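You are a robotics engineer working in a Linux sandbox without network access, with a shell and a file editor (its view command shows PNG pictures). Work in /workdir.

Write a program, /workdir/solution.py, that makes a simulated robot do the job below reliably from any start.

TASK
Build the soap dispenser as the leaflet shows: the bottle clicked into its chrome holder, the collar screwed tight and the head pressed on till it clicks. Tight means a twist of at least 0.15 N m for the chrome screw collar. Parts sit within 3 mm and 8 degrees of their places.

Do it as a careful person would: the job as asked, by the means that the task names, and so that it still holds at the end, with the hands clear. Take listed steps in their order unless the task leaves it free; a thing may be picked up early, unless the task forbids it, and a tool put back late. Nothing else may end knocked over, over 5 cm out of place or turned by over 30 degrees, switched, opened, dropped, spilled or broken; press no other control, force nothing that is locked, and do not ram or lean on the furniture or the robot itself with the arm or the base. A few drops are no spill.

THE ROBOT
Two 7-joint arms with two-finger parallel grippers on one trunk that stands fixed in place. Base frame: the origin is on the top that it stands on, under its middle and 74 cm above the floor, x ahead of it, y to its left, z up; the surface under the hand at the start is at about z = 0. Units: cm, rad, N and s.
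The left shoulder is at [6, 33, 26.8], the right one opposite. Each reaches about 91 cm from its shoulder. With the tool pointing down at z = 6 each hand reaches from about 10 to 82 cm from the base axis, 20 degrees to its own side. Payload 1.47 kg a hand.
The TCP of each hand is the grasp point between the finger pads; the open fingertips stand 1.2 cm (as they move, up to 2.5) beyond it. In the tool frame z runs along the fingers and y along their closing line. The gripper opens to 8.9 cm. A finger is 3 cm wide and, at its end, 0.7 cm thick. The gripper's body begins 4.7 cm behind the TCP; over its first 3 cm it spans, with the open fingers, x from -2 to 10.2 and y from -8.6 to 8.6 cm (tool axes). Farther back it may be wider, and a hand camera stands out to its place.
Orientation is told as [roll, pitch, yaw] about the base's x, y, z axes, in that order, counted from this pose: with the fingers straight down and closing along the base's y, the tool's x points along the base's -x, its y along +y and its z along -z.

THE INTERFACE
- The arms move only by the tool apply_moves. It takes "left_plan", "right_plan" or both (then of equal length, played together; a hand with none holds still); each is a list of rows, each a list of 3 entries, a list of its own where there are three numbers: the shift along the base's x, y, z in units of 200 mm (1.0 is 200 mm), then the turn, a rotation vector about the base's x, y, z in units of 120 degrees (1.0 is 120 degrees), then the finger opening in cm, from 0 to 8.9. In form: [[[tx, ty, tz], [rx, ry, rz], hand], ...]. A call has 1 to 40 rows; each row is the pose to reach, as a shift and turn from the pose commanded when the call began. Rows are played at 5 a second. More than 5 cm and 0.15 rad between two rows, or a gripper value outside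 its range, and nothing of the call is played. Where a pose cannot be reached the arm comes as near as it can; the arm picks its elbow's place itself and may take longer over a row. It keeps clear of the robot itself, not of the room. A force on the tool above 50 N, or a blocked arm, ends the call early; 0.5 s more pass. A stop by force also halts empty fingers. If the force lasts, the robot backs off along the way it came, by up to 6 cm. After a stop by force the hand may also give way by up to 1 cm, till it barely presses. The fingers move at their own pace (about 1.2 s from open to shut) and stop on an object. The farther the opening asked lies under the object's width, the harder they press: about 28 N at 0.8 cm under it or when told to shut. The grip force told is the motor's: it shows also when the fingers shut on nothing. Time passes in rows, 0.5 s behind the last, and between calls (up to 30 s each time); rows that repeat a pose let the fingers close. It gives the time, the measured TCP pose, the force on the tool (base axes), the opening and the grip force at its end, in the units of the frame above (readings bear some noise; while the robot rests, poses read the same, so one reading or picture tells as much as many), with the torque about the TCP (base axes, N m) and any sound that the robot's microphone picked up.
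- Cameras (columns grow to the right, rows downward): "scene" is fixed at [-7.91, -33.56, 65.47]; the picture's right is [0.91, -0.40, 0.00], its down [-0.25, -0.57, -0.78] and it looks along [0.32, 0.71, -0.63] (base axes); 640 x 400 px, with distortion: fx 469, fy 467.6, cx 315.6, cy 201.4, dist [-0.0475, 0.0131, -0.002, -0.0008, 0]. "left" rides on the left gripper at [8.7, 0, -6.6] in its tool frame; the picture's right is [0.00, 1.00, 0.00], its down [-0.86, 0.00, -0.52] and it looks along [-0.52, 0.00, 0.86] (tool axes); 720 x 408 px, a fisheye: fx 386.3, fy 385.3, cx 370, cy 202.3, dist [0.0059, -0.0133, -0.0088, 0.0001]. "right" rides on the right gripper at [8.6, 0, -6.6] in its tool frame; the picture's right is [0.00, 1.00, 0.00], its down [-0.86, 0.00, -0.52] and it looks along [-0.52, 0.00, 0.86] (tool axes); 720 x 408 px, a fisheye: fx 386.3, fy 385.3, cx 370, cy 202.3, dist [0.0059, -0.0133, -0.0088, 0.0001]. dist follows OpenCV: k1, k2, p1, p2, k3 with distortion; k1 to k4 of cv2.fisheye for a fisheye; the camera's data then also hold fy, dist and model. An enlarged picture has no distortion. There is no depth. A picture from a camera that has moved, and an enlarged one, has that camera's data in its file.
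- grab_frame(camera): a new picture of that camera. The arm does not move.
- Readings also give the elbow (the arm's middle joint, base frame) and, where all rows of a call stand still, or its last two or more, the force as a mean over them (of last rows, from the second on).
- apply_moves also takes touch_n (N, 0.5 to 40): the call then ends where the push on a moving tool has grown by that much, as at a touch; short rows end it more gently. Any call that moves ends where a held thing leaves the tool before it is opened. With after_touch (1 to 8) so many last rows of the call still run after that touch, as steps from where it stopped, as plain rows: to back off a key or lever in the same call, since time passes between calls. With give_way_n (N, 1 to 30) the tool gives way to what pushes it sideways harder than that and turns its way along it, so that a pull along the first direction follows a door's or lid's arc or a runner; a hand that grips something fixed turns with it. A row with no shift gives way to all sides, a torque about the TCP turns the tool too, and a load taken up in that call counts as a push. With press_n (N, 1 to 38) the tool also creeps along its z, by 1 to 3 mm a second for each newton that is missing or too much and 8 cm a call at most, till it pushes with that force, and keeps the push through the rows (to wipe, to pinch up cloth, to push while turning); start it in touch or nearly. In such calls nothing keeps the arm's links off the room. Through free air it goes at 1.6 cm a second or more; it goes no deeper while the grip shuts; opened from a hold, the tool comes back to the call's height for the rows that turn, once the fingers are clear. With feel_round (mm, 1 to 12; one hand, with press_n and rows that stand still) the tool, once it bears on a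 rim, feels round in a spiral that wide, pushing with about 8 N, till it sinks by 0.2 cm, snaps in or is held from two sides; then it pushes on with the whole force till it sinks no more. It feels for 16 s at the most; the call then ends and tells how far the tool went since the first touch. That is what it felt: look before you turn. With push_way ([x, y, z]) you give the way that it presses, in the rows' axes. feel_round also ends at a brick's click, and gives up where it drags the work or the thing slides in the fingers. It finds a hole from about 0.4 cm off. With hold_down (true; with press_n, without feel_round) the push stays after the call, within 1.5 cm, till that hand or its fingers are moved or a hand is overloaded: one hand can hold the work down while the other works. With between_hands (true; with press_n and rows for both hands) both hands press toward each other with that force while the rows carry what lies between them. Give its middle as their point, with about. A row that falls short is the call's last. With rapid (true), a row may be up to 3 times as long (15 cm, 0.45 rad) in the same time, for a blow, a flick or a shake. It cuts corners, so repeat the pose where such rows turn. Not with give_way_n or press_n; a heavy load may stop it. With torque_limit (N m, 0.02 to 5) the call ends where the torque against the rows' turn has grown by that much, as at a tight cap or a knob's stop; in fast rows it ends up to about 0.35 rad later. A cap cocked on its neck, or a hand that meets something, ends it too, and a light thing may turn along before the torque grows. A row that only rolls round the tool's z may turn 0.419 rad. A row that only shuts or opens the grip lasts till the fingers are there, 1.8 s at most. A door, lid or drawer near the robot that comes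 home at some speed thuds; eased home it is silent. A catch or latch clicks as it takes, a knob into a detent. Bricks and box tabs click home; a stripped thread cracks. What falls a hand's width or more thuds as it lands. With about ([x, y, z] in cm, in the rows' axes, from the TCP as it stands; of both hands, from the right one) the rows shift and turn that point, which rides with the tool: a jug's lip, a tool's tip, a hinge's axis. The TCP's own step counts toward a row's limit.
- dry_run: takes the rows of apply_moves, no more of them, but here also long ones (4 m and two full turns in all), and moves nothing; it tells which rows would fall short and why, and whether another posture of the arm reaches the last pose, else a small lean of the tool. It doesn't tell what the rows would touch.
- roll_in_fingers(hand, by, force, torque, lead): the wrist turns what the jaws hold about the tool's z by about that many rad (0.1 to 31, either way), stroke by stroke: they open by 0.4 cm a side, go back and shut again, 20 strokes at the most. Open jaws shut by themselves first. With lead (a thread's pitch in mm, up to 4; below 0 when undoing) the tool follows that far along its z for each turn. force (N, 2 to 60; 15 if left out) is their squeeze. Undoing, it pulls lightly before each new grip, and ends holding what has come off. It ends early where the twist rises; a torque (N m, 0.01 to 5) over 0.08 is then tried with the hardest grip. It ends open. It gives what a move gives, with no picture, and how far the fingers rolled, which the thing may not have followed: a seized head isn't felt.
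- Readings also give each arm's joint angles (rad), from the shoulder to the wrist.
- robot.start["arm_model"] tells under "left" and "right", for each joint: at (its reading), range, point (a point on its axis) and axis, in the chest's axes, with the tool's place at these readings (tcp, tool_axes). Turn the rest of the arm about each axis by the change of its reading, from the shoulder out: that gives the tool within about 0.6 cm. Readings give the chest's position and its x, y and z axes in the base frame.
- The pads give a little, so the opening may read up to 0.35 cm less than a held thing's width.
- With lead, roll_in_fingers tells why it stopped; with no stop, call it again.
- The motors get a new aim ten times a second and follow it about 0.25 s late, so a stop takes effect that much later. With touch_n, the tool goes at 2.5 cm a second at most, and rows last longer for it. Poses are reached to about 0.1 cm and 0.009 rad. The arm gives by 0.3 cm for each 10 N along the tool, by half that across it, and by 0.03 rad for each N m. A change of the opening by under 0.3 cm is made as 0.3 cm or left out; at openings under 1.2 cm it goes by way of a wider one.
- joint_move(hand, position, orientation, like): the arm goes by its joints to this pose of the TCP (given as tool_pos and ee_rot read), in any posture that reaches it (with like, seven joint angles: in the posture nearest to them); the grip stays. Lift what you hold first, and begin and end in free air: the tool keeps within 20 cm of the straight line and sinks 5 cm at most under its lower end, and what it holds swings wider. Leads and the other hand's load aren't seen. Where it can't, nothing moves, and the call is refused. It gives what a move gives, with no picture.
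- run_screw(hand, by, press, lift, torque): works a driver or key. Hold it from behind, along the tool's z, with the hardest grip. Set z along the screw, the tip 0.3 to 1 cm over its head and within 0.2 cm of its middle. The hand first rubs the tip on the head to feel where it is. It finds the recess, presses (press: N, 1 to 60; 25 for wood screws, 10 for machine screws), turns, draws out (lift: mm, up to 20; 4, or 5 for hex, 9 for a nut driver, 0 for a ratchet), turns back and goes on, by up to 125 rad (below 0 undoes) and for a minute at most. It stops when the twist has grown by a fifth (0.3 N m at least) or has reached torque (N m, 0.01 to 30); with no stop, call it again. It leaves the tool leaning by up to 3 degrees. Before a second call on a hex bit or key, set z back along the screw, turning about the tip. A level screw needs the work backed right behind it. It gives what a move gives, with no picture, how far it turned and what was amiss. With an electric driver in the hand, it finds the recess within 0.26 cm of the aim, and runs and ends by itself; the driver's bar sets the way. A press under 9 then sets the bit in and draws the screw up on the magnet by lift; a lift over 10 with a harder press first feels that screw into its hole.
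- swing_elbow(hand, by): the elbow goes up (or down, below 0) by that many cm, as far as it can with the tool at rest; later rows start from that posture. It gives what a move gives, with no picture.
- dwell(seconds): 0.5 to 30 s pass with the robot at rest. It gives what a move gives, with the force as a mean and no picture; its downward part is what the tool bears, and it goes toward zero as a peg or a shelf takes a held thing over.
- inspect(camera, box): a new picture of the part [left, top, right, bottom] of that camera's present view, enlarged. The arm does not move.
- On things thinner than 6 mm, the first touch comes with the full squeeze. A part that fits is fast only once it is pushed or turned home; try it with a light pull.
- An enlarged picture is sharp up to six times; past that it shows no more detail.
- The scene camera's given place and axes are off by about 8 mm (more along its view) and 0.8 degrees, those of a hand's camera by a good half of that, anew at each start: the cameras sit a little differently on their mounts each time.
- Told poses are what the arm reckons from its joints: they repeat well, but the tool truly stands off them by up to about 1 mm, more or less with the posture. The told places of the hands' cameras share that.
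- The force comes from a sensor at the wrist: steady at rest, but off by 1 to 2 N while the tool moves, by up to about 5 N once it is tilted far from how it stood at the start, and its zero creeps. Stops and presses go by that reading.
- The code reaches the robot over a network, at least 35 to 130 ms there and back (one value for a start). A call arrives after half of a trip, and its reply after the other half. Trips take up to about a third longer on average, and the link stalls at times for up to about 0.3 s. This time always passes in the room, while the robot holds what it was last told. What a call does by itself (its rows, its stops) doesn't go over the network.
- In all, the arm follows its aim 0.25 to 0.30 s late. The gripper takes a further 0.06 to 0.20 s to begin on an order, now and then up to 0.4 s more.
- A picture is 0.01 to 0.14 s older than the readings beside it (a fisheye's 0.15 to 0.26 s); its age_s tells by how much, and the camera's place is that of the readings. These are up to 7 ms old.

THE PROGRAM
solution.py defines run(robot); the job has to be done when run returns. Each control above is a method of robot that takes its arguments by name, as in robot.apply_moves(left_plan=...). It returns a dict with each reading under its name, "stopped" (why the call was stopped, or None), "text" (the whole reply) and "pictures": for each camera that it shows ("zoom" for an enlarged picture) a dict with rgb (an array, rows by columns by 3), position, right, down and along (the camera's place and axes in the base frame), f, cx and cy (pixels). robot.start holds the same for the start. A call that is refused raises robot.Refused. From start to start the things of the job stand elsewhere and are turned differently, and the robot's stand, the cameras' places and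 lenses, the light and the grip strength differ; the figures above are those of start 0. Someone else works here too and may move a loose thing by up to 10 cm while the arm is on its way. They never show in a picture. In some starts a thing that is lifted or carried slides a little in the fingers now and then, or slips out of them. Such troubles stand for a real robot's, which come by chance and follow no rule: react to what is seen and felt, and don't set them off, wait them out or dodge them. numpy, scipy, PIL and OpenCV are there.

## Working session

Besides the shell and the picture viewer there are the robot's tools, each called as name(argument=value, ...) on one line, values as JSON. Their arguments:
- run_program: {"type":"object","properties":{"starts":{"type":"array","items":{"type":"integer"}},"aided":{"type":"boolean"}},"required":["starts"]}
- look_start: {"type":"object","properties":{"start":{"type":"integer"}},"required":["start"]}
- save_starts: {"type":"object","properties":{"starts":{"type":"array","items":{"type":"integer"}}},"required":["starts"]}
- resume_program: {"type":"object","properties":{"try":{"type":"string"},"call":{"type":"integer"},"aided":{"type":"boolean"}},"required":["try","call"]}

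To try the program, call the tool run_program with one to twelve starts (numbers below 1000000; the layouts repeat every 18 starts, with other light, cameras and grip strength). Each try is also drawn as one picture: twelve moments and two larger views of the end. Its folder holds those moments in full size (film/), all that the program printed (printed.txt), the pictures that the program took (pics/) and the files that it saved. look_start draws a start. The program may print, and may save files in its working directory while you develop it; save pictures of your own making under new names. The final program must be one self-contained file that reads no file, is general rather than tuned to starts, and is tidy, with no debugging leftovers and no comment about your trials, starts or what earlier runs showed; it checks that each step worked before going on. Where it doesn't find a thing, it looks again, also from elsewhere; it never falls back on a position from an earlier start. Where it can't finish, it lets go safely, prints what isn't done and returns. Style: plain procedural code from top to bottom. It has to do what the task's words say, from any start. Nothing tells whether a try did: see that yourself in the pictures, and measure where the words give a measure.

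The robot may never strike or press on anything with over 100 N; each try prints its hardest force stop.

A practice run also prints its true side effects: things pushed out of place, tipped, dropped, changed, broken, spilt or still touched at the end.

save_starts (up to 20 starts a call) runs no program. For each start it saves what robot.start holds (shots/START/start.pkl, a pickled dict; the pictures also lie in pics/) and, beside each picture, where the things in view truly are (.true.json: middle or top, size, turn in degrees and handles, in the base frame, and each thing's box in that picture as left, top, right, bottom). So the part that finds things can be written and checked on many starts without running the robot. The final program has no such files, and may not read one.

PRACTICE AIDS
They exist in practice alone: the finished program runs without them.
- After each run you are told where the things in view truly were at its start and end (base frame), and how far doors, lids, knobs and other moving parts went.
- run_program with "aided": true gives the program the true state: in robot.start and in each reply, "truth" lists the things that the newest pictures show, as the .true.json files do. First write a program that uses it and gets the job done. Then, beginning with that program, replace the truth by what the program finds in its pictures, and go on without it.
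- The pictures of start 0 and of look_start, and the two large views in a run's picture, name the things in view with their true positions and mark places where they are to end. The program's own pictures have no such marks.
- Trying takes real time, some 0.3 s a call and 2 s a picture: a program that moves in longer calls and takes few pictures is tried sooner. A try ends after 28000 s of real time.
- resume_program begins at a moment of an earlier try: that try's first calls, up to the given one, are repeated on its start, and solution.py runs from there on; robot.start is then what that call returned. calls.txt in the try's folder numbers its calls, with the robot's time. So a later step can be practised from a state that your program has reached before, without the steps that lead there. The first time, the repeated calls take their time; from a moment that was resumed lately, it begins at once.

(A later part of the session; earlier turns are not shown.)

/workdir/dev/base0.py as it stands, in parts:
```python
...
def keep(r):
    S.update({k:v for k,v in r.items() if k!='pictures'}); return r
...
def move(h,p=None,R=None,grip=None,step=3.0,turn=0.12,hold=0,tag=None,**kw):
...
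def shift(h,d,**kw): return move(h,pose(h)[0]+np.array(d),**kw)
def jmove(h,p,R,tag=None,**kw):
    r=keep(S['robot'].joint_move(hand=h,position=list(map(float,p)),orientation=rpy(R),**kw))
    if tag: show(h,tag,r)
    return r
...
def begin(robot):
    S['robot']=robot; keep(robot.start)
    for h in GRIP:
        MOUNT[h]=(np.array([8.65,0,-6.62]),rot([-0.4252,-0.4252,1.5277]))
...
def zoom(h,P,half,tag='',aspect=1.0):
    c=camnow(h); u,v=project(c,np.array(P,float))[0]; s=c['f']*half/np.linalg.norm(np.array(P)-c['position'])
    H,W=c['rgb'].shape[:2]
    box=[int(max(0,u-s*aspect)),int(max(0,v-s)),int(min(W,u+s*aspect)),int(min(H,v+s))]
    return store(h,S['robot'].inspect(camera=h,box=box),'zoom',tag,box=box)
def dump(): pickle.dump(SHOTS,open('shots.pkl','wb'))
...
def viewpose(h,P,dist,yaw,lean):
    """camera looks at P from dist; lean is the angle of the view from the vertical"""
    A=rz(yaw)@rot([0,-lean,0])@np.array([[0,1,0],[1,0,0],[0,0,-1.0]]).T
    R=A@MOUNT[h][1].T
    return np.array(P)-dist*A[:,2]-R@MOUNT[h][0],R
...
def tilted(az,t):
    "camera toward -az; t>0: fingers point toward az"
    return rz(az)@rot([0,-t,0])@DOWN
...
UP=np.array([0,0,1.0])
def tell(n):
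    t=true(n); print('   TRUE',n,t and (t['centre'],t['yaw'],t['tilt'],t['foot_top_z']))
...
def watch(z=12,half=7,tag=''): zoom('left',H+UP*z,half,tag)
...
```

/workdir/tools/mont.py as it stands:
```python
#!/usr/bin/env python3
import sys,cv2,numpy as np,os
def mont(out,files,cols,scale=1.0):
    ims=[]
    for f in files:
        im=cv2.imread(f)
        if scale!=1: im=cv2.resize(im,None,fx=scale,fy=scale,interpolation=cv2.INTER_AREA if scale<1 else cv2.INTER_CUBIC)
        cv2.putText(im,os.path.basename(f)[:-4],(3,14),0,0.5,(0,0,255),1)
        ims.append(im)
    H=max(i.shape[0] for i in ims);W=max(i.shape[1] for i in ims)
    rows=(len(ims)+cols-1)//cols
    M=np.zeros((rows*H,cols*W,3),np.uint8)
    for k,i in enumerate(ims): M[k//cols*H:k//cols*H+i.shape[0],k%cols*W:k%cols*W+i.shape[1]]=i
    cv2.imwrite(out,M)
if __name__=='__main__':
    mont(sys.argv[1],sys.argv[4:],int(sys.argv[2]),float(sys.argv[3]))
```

resume_program(try="009_start15", call=49, aided=true)

```text
start 15: the program ran to its end; ended at 165 s after 73 calls; force stops 0; side effects: dp bottle is still touched; dp seal is still touched; picture: runs/011_start15/film.png
truly, at the start (base frame, cm): blue neck seal middle [30.5, -6.0, 0.5], turned -176.0 degrees; white pump chamber middle [49.7, -42.4, 1.0], turned -34.0 degrees; steel valve ball middle [27.6, -33.7, 2.5], turned -84.0 degrees; steel pump spring middle [15.8, -31.1, 1.3], turned -63.0 degrees; green pump piston middle [32.5, -35.9, 4.2], turned -84.0 degrees; frosted square bottle middle [14.6, -10.1, 2.9], turned -178.0 degrees; chrome screw collar middle [48.5, -11.2, 1.7], turned -8.0 degrees; chrome pump head middle [44.8, -25.7, 1.4], turned -121.0 degrees; leaflet middle [64.0, -8.2, 13.3], turned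 -86.0 degrees; wash bag middle [48.4, -71.8, 6.3], turned 6.0 degrees; pump parts board middle [30.8, -40.3, 4.4], turned -84.0 degrees
truly, at the end (base frame, cm): blue neck seal middle [29.9, -18.4, 12.7], turned -178.0 degrees; white pump chamber middle [49.7, -42.4, 1.0], turned -34.0 degrees; steel valve ball middle [27.6, -33.7, 2.5], turned -84.0 degrees; steel pump spring middle [15.8, -31.1, 1.3], turned -63.0 degrees; green pump piston middle [32.5, -35.9, 4.2], turned -84.0 degrees; frosted square bottle middle [29.9, -18.7, 6.8], turned 0.0 degrees; chrome screw collar middle [48.5, -11.2, 1.7], turned -8.0 degrees; chrome pump head middle [44.8, -25.7, 1.4], turned -121.0 degrees; pump parts board middle [30.8, -40.3, 4.4], turned -84.0 degrees; leaflet middle [64.0, -8.2, 13.3], turned -86.0 degrees; wash bag middle [48.5, 34.1, 6.3], turned -6.0 degrees
.01] o 3.76 17.3 {'stopped': 'stopped in row 5 (right hand): TOUCH', 't': 86.3}
   TRUE seal ([30.0, -18.9, 12.2], -176.0, 0, [11.8, 12.7])
touch -0.1 0 [29.87, -18.96, 14.41] F [0.4, 0.0, 0.6] M [0.03, 0.02, 0.01] o 3.76 17.7 {'stopped': 'stopped in row 6 (right hand): TOUCH', 't': 93.6}
   TRUE seal ([29.9, -18.9, 12.2], -176.0, 0, [11.8, 12.7])
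touch -0.2 0 [29.88, -19.01, 14.43] F [0.1, 0.3, 0.7] M [-0.01, -0.01, 0.01] o 3.76 17.6 {'stopped': 'stopped in row 6 (right hand): TOUCH', 't': 96.9}
   TRUE seal ([29.9, -19.0, 12.2], -176.0, 0, [11.8, 12.7])
touch 0 0.1 [30.05, -18.96, 14.44] F [0.2, 0.2, 0.6] M [0.0, 0.02, 0.02] o 3.76 17.2 {'stopped': 'stopped in row 6 (right hand): TOUCH', 't': 104.2}
   TRUE seal ([30.1, -18.9, 12.2], -176.0, 0, [11.8, 12.7])
touch 0 -0.1 [30.01, -19.06, 14.43] F [0.5, 0.0, 0.4] M [0.05, 0.02, 0.01] o 3.76 18.0 {'stopped': 'stopped in row 6 (right hand): TOUCH', 't': 109.9}
   TRUE seal ([30.0, -19.0, 12.2], -176.0, 0, [11.8, 12.7])
touch 0.12 0 [30.2, -19.0, 14.54] F [-0.5, -0.1, 0.4] M [0.01, -0.02, 0.02] o 3.76 17.9 {'stopped': 'stopped in row 5 (right hand): TOUCH', 't': 117.1}
giveway [30.1, -19.03, 14.39] F [-2.0, 0.0, 6.8] M [0.0, -0.03, 0.02] o 3.72 18.3 {'t': 119.9}
   TRUE seal ([30.1, -19.0, 12.2], -177.0, 3, [11.6, 12.8])
touch 0 0.25 [30.09, -18.77, 14.52] F [0.2, -0.3, 0.5] M [0.06, 0.05, 0.01] o 3.72 17.9 {'stopped': 'stopped in row 6 (right hand): TOUCH', 't': 127.0}
giveway [30.1, -18.76, 14.52] F [0.8, -1.9, 6.6] M [0.13, 0.02, 0.0] o 3.72 17.9 {'t': 129.8}
   TRUE seal ([30.1, -18.7, 12.3], -177.0, 3, [11.7, 12.9])
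touch 0.12 0 [30.14, -19.02, 14.41] F [-0.6, -0.3, 0.2] M [0.05, -0.01, 0.02] o 3.72 17.4 {'stopped': 'stopped in row 6 (right hand): TOUCH', 't': 135.5}
feel [29.99, -18.78, 14.22] F [0.3, -1.3, 0.6] M [-0.02, 0.04, 0.02] o 3.72 17.3 {'stopped': 'stopped in row 4 (right hand): it sank and bears again, or is held from two sides; the commanded pose is now the measured one', 't': 143.2, 'the right tool went since the first touch': [-0.17, 0.22, -0.21], 'heard': 'pop'}
   TRUE seal ([30.0, -18.8, 12.1], -178.0, 7, [11.4, 12.8])
touch 0 0.25 [30.03, -18.74, 14.38] F [0.2, -0.4, 0.6] M [0.04, 0.01, 0.02] o 3.72 18.1 {'stopped': 'stopped in row 9 (right hand): TOUCH', 't': 147.1}
feel [30.03, -18.53, 14.3] F [1.1, -3.8, 6.9] M [-0.12, -0.08, -0.03] o 3.72 18.1 {'t': 164.2, 'the right tool went since the first touch': [-0.06, 0.19, -0.04]}
   TRUE seal ([30.1, -18.5, 12.2], -178.0, 9, [11.4, 13.1])
```

```bash
cd /workdir; d=$(ls -d runs/*/ | tail -1); tail -3 $d/calls.txt; head -12 $d/printed.txt
```

```text
120 164.2 s apply_moves
121 164.3 s inspect
122 165.1 s apply_moves
touch 0 0 [29.97, -18.96, 14.44] F [0.2, -0.1, 0.1] M [0.04, 0.01, 0.0] o 3.76 17.8 {'stopped': 'stopped in row 7 (right hand): TOUCH', 't': 79.1}
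   TRUE seal ([30.0, -18.9, 12.2], -176.0, 0, [11.8, 12.7])
touch -0.05 0 [30.02, -18.96, 14.44] F [0.6, 0.0, 0.4] M [0.0, 0.02, 0.01] o 3.76 17.3 {'stopped': 'stopped in row 5 (right hand): TOUCH', 't': 86.3}
   TRUE seal ([30.0, -18.9, 12.2], -176.0, 0, [11.8, 12.7])
touch -0.1 0 [29.87, -18.96, 14.41] F [0.4, 0.0, 0.6] M [0.03, 0.02, 0.01] o 3.76 17.7 {'stopped': 'stopped in row 6 (right hand): TOUCH', 't': 93.6}
   TRUE seal ([29.9, -18.9, 12.2], -176.0, 0, [11.8, 12.7])
touch -0.2 0 [29.88, -19.01, 14.43] F [0.1, 0.3, 0.7] M [-0.01, -0.01, 0.01] o 3.76 17.6 {'stopped': 'stopped in row 6 (right hand): TOUCH', 't': 96.9}
   TRUE seal ([29.9, -19.0, 12.2], -176.0, 0, [11.8, 12.7])
touch 0 0.1 [30.05, -18.96, 14.44] F [0.2, 0.2, 0.6] M [0.0, 0.02, 0.02] o 3.76 17.2 {'stopped': 'stopped in row 6 (right hand): TOUCH', 't': 104.2}
   TRUE seal ([30.1, -18.9, 12.2], -176.0, 0, [11.8, 12.7])
touch 0 -0.1 [30.01, -19.06, 14.43] F [0.5, 0.0, 0.4] M [0.05, 0.02, 0.01] o 3.76 18.0 {'stopped': 'stopped in row 6 (right hand): TOUCH', 't': 109.9}
   TRUE seal ([30.0, -19.0, 12.2], -176.0, 0, [11.8, 12.7])
```

```bash
cd /workdir; cat > dev/e7.py <<'EOF'
def run(robot):
    begin(robot); h='right'; keep(robot.dwell(seconds=0.5))
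    move(h,H+UP*22,grip=8.9)
    for yaw,lean in((0.6,0.0),(2.1,0.0),(0.6,0.7)):
        jmove(h,*viewpose(h,H+UP*12,16,yaw,lean)); zoom(h,H+UP*12,2.8,'top')
    jmove('left',*viewpose('left',H+UP*12,18,-1.75,1.55)); watch(12,2.8)
    jmove('left',*viewpose('left',H+UP*12,36,-1.75,1.35))
    R=tilted(0.6,0)
    jmove(h,H+UP*22,R);move(h,H+UP*15.6,R,grip=2.0,hold=3)
    for f in (15,37):
        move(h,hold=10,press_n=f,tag='press %d'%f); tell('seal')
    shift(h,UP*8); jmove(h,[30,-40,30],R)
    L=np.array([64.0,-8.2,13.3]);h='left'
    jmove(h,*viewpose(h,L,30,0,0.9))
    for d in([-1,15,0],[0.3,-15,0],[6.5,-15,7.5],[-5.5,0,-7.5]): zoom(h,L+d,5)
    dump()
EOF
cat dev/base0.py dev/e7.py > solution.py
```

```text
(no output)
```

resume_program(try="009_start15", call=55, aided=true)

```text
start 15: the program ran to its end; ended at 105 s after 22 calls; force stops 0; side effects: none; picture: runs/012_start15/film.png
truly, at the start (base frame, cm): blue neck seal middle [30.5, -6.0, 0.5], turned -176.0 degrees; white pump chamber middle [49.7, -42.4, 1.0], turned -34.0 degrees; steel valve ball middle [27.6, -33.7, 2.5], turned -84.0 degrees; steel pump spring middle [15.8, -31.1, 1.3], turned -63.0 degrees; green pump piston middle [32.5, -35.9, 4.2], turned -84.0 degrees; frosted square bottle middle [14.6, -10.1, 2.9], turned -178.0 degrees; chrome screw collar middle [48.5, -11.2, 1.7], turned -8.0 degrees; chrome pump head middle [44.8, -25.7, 1.4], turned -121.0 degrees; leaflet middle [64.0, -8.2, 13.3], turned -86.0 degrees; wash bag middle [48.4, -71.8, 6.3], turned 6.0 degrees; pump parts board middle [30.8, -40.3, 4.4], turned -84.0 degrees
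truly, at the end (base frame, cm): blue neck seal middle [30.1, -19.0, 11.8], turned -177.0 degrees; white pump chamber middle [49.7, -42.4, 1.0], turned -34.0 degrees; steel valve ball middle [27.6, -33.7, 2.5], turned -84.0 degrees; steel pump spring middle [15.8, -31.1, 1.3], turned -63.0 degrees; green pump piston middle [32.5, -35.9, 4.2], turned -84.0 degrees; frosted square bottle middle [30.0, -19.0, 6.2], turned 0.0 degrees; chrome screw collar middle [48.5, -11.2, 1.7], turned -8.0 degrees; chrome pump head middle [44.8, -25.7, 1.4], turned -121.0 degrees; leaflet middle [64.0, -8.2, 13.3], turned -86.0 degrees; pump parts board middle [30.8, -40.3, 4.4], turned -84.0 degrees; wash bag middle [48.4, -71.8, 6.3], turned 6.0 degrees
press 15 [30.08, -19.04, 15.09] F [-2.7, -2.5, 14.4] M [-0.05, 0.03, -0.02] o 2.07 0.4 {'t': 94.6}
   TRUE seal ([30.1, -19.0, 12.2], -176.0, 1, [11.7, 12.7])
press 37 [30.01, -18.78, 14.57] F [-17.0, -1.2, 37.9] M [0.17, 0.52, 0.12] o 1.88 5.6 {'t': 97.4}
   TRUE seal ([30.1, -19.0, 11.8], -177.0, 0, [11.3, 12.2])
```

```bash
cd /workdir; d=$(ls -d runs/*/ | tail -1); tail -1 $d/calls.txt;  tools/mont.py /tmp/a.png 4 0.65 $(ls $d/pics/*zoom.png | tail -8)
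```

```text
77 105.1 s inspect
```

View /tmp/a.png

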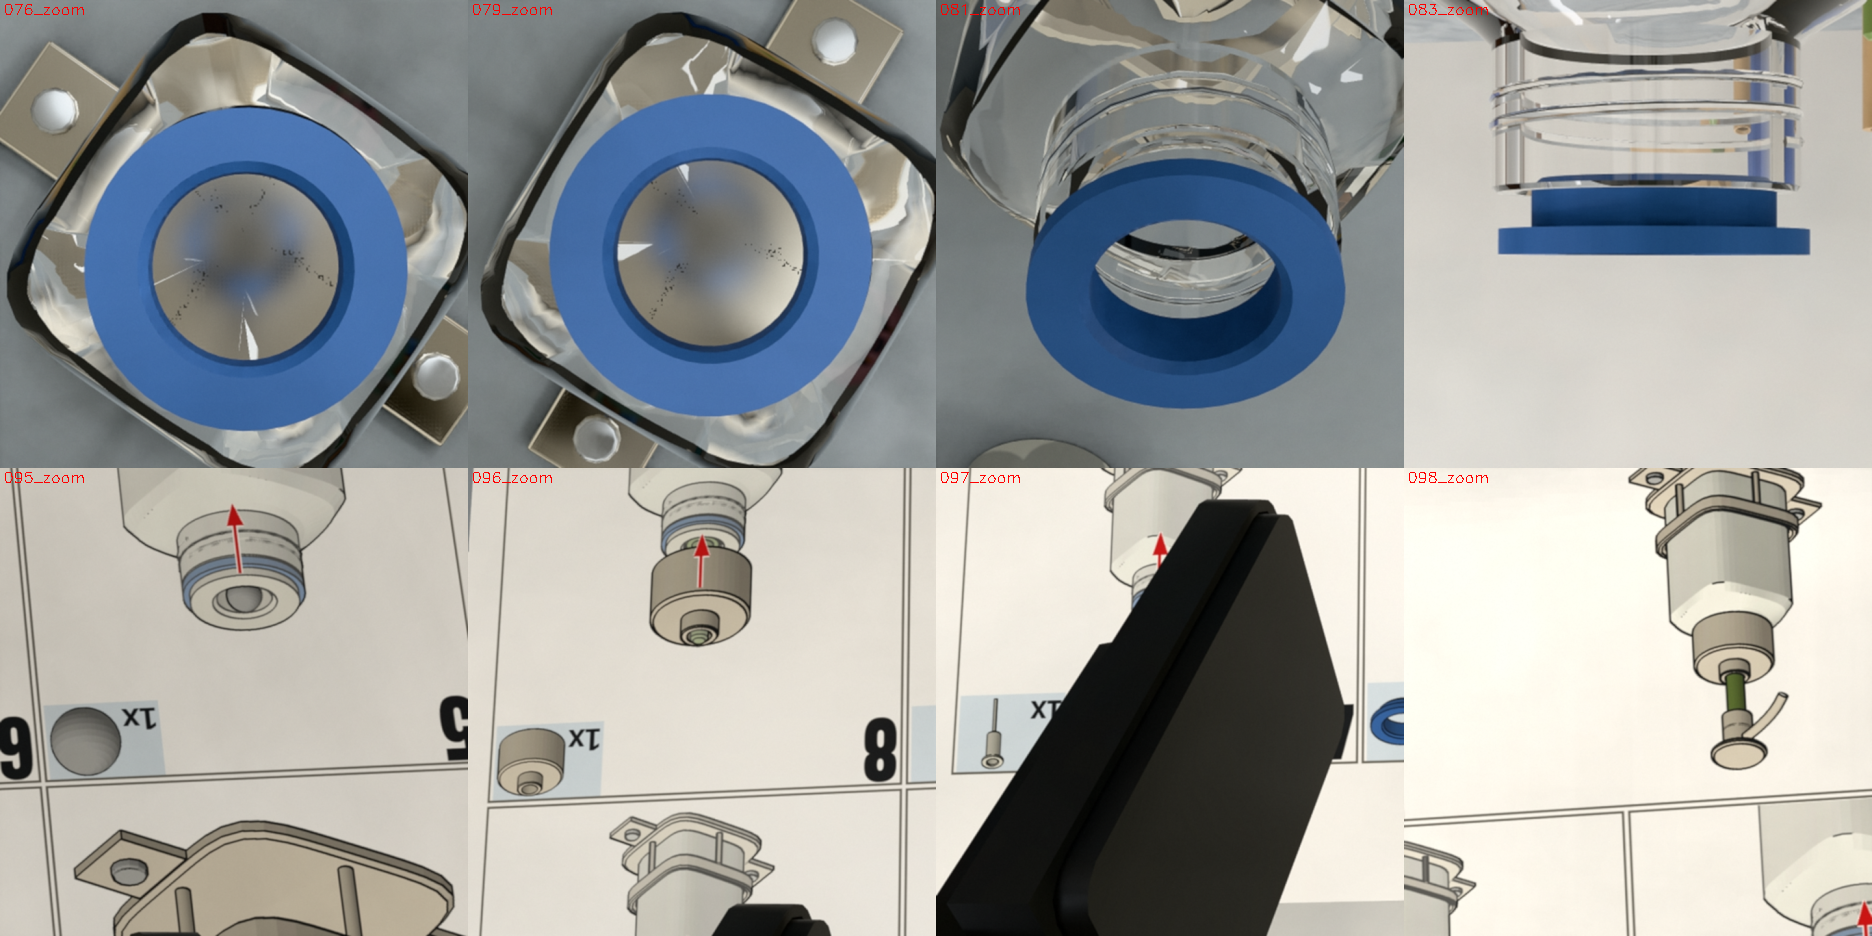

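```bash
cd /workdir; ls; ls dev runs; cat dev/base0.py; cat dev/e5.py
```

```text
dev
pics
runs
shots
solution.py
start0
tools
dev:
ba0.py
base0.py
e1.py
e2.py
e3.py
e4.py
e5.py
e6.py
e7.py
fit1.py
fit2.py
fit3.py
geo0.py
vis0.py

runs:
002_start7
003_start7
004_start7
006_start15
007_start15
008_start15
009_start15
010_start15
011_start15
012_start15
import numpy as np, pickle, cv2, time
from scipy.spatial.transform import Rotation as Rot
DOWN=np.diag([-1.0,1.0,-1.0])
S={}
def rot(v): return Rot.from_rotvec(v).as_matrix()
def rz(a): return rot([0,0,a])
def keep(r):
    S.update({k:v for k,v in r.items() if k!='pictures'}); return r
def pose(h):
    return np.array(S[h+'_tool_pos'],float), Rot.from_euler('xyz',S[h+'_ee_rot']).as_matrix()@DOWN
def rpy(R): return Rot.from_matrix(R@DOWN).as_euler('xyz').tolist()
GRIP={'left':8.9,'right':8.9}
def extra(r):
    return {k:v for k,v in r.items() if k not in('text','truth','pictures','chest position','chest axes') and not k.startswith(('left_','right_')) and v is not None}
def show(h,tag,r):
    print(tag,S[h+'_tool_pos'],S[h+'_ee_rot'],'F',S[h+'_force'],'M',S[h+'_moment'],'o',S[h+'_opening'],S[h+'_gripper_force'],extra(r))
def move(h,p=None,R=None,grip=None,step=3.0,turn=0.12,hold=0,tag=None,**kw):
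    p0,R0=pose(h)
    p=p0 if p is None else np.array(p,float); R=R0 if R is None else R
    if grip is not None: GRIP[h]=grip
    d=p-p0; w=Rot.from_matrix(R@R0.T).as_rotvec()
    n=int(min(40-hold,max(1,np.ceil(np.linalg.norm(d)/step),np.ceil(np.linalg.norm(w)/turn))))
    rows=[[(d*min(1,(i+1)/n)/20).tolist(),(w*min(1,(i+1)/n)/np.radians(120)).tolist(),GRIP[h]] for i in range(n+hold)]
    r=keep(S['robot'].apply_moves(**{h+'_plan':rows},**kw))
    if tag: show(h,tag,r)
    return r
def shift(h,d,**kw): return move(h,pose(h)[0]+np.array(d),**kw)
def jmove(h,p,R,tag=None,**kw):
    r=keep(S['robot'].joint_move(hand=h,position=list(map(float,p)),orientation=rpy(R),**kw))
    if tag: show(h,tag,r)
    return r
def project(pic,P):
    P=np.atleast_2d(P)-pic['position']
    x,y,z=P@pic['right'],P@pic['down'],P@pic['along']
    if pic.get('model')=='fisheye':
        r=np.hypot(x,y)+1e-9; t=np.arctan2(r,z); k=pic['dist']
        s=t*(1+k[0]*t**2+k[1]*t**4+k[2]*t**6+k[3]*t**8)/r
        return np.c_[pic['f']*x*s+pic['cx'],pic['fy']*y*s+pic['cy']]
    return np.c_[pic['f']*x/z+pic['cx'],pic.get('fy',pic['f'])*y/z+pic['cy']]
MOUNT={}
SHOTS=[]
def begin(robot):
    S['robot']=robot; keep(robot.start)
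    for h in GRIP:
        MOUNT[h]=(np.array([8.65,0,-6.62]),rot([-0.4252,-0.4252,1.5277]))
def camnow(h):
    c=dict(f=386.3,fy=385.3,cx=370,cy=202.3,dist=[0.0059,-0.0133,-0.0088,0.0001],model='fisheye',rgb=np.zeros((408,720)))
    if h=='scene': return c
    p,R=pose(h); A=R@MOUNT[h][1]
    c.update(position=p+R@MOUNT[h][0],right=A[:,0],down=A[:,1],along=A[:,2]); return c
def store(h,r,key,tag,**kw):
    keep(r); pic=dict(r['pictures'][key]); rec={k:v for k,v in pic.items()}
    rec.update(hand=h,tag=tag,state={k:v for k,v in S.items() if k not in('robot','text')},**kw)
    SHOTS.append(rec); return pic
def grab(h,tag=''): return store(h,S['robot'].grab_frame(camera=h),h,tag)
def zoom(h,P,half,tag='',aspect=1.0):
    c=camnow(h); u,v=project(c,np.array(P,float))[0]; s=c['f']*half/np.linalg.norm(np.array(P)-c['position'])
    H,W=c['rgb'].shape[:2]
    box=[int(max(0,u-s*aspect)),int(max(0,v-s)),int(min(W,u+s*aspect)),int(min(H,v+s))]
    return store(h,S['robot'].inspect(camera=h,box=box),'zoom',tag,box=box)
def dump(): pickle.dump(SHOTS,open('shots.pkl','wb'))
def true(name):
    for t in S['truth']:
        if name in t['name']: return t
def viewpose(h,P,dist,yaw,lean):
    """camera looks at P from dist; lean is the angle of the view from the vertical"""
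    A=rz(yaw)@rot([0,-lean,0])@np.array([[0,1,0],[1,0,0],[0,0,-1.0]]).T
    R=A@MOUNT[h][1].T
    return np.array(P)-dist*A[:,2]-R@MOUNT[h][0],R
def extra(r):
    return {k:v for k,v in r.items() if k not in('text','truth','pictures','chest position','chest axes') and not k.startswith(('left_','right_')) and 'joints allow' not in k and not k.startswith('stopped in') and v is not None}
def tipz(o): return np.interp(o,[0,1.5,3.5,6,8.9],[2.48,2.53,2.47,2.1,1.27])
def tilted(az,t):
    "camera toward -az; t>0: fingers point toward az"
    return rz(az)@rot([0,-t,0])@DOWN
def settle(h,p,R=None):
    for i in range(5):
        if np.linalg.norm((pose(h)[0]-p)[:2])<0.04: break
        shift(h,(np.array(p)-pose(h)[0])*0.7)
UP=np.array([0,0,1.0])
def tell(n):
    t=true(n); print('   TRUE',n,t and (t['centre'],t['yaw'],t['tilt'],t['foot_top_z']))
H=np.array([30.0,-19.0,0])
def watch(z=12,half=7,tag=''): zoom('left',H+UP*z,half,tag)
def show(h,tag,r):
    e=extra(r)
    if 'stopped' in e: e['stopped']=e['stopped'].replace("the force on the tool changed by as much as was asked; the commanded pose now lies on the row's line, as far along as the tool got","TOUCH")
    print(tag,S[h+'_tool_pos'],'F',S[h+'_force'],'M',S[h+'_moment'],'o',S[h+'_opening'],S[h+'_gripper_force'],e)
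def run(robot):
    begin(robot); h='right'; keep(robot.dwell(seconds=0.5))
    R=tilted(0.6,0)
    move(h,H+UP*15.8,R,grip=2.0,hold=3)
    shift(h,-UP*1.5,step=0.1,touch_n=3,tag='touch'); tell('seal')
    for f in (6,12,25):
        move(h,hold=6,press_n=f,tag='press %d'%f); tell('seal')
    shift(h,UP*8); watch(12,3.5)
    # chamber
    tip=np.array([52.77,-37.9,0.28]); az=np.radians(235.7); el=np.radians(7.3); a=rz(az)@[np.cos(el),0,np.sin(el)]
    n=rz(az)@[-np.sin(el),0,np.cos(el)]
    th=np.radians(25)
    R=tilted(az,-(th-el)); 
    d=(0.3+0.15+1.3*np.tan(th)+1.5/np.cos(th)); c=tip+a*(11-d)
    g=c-R[:,2]*(tipz(2.2)-0.7)
    jmove(h,g+UP*12,R,tag='pre'); move(h,grip=5); move(h,g); settle(h,g); move(h,grip=1.4,tag='grip'); 
    O=np.c_[n,np.cross(a,n),a]; p,R=pose(h); Rr=O.T@R; pr=O.T@(p-tip)
    shift(h,UP*24,tag='lift'); zoom(h,c+UP*24-a*3,7); tell('chamber')
    O=rz(np.radians(200)); R=O@Rr; g=H+UP*(12.2+0.3-11)+O@pr
    jmove(h,g+UP*16,R,tag='over'); watch(18,10); tell('chamber')
    move(h,g+UP*5.5); settle(h,g+UP*5.5); watch(14,5); tell('chamber')
    shift(h,-UP*2.6,step=0.1,touch_n=3,tag='touch'); watch(14,5); tell('chamber')
    move(h,grip=2.8,tag='open'); watch(14,5); tell('chamber')
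    move(h,grip=5,tag='open'); shift(h,-R[:,2]*6); watch(14,5); tell('chamber')
    R=tilted(0.6,0); jmove(h,H+UP*22,R); move(h,H+UP*16,grip=2.0,hold=3)
    shift(h,-UP*1.5,step=0.1,touch_n=3,tag='touch'); tell('chamber')
    for f in (8,25):
        move(h,hold=6,press_n=f,tag='press %d'%f); tell('chamber')
    shift(h,UP*5)
    # ball
    c=np.array([27.62,-33.7,2.45]); g=c+UP*(2.53-0.45); R=tilted(-0.2,0)
    move(h,[*g[:2],20],R,grip=3); move(h,g); settle(h,g); zoom(h,c,2); move(h,grip=0.8,tag='grip'); shift(h,UP*15); zoom(h,c+UP*15,2); tell('ball')
    g=H+UP*(12.5+2.53+0.1); move(h,g+UP*4); move(h,g); settle(h,g); zoom(h,H+UP*12.7,2.5); move(h,grip=1.7,tag='open'); shift(h,UP*5); tell('ball')
    # spring
    c=np.array([15.8,-31.1,0]); g=c+UP*(2.53+1.4); R=tilted(1.7,0)
    try: jmove(h,[*g[:2],20],R)
    except robot.Refused as e: print(e); dump(); return
    move(h,grip=3); move(h,g,tag='at'); settle(h,g); move(h,grip=1.3,tag='grip'); shift(h,UP*15); zoom(h,c+UP*16.3,2.3); tell('spring')
    g=H+UP*(12.5+2.53+1.4+0.4); jmove(h,g+UP*4,R); move(h,g); settle(h,g); zoom(h,H+UP*13.5,2.8); watch(13,3); tell('spring')
    shift(h,-UP*1.7,step=0.1,touch_n=3,tag='touch'); tell('spring'); move(h,grip=2.4,tag='open'); shift(h,UP*5); tell('spring')
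    dump()
```

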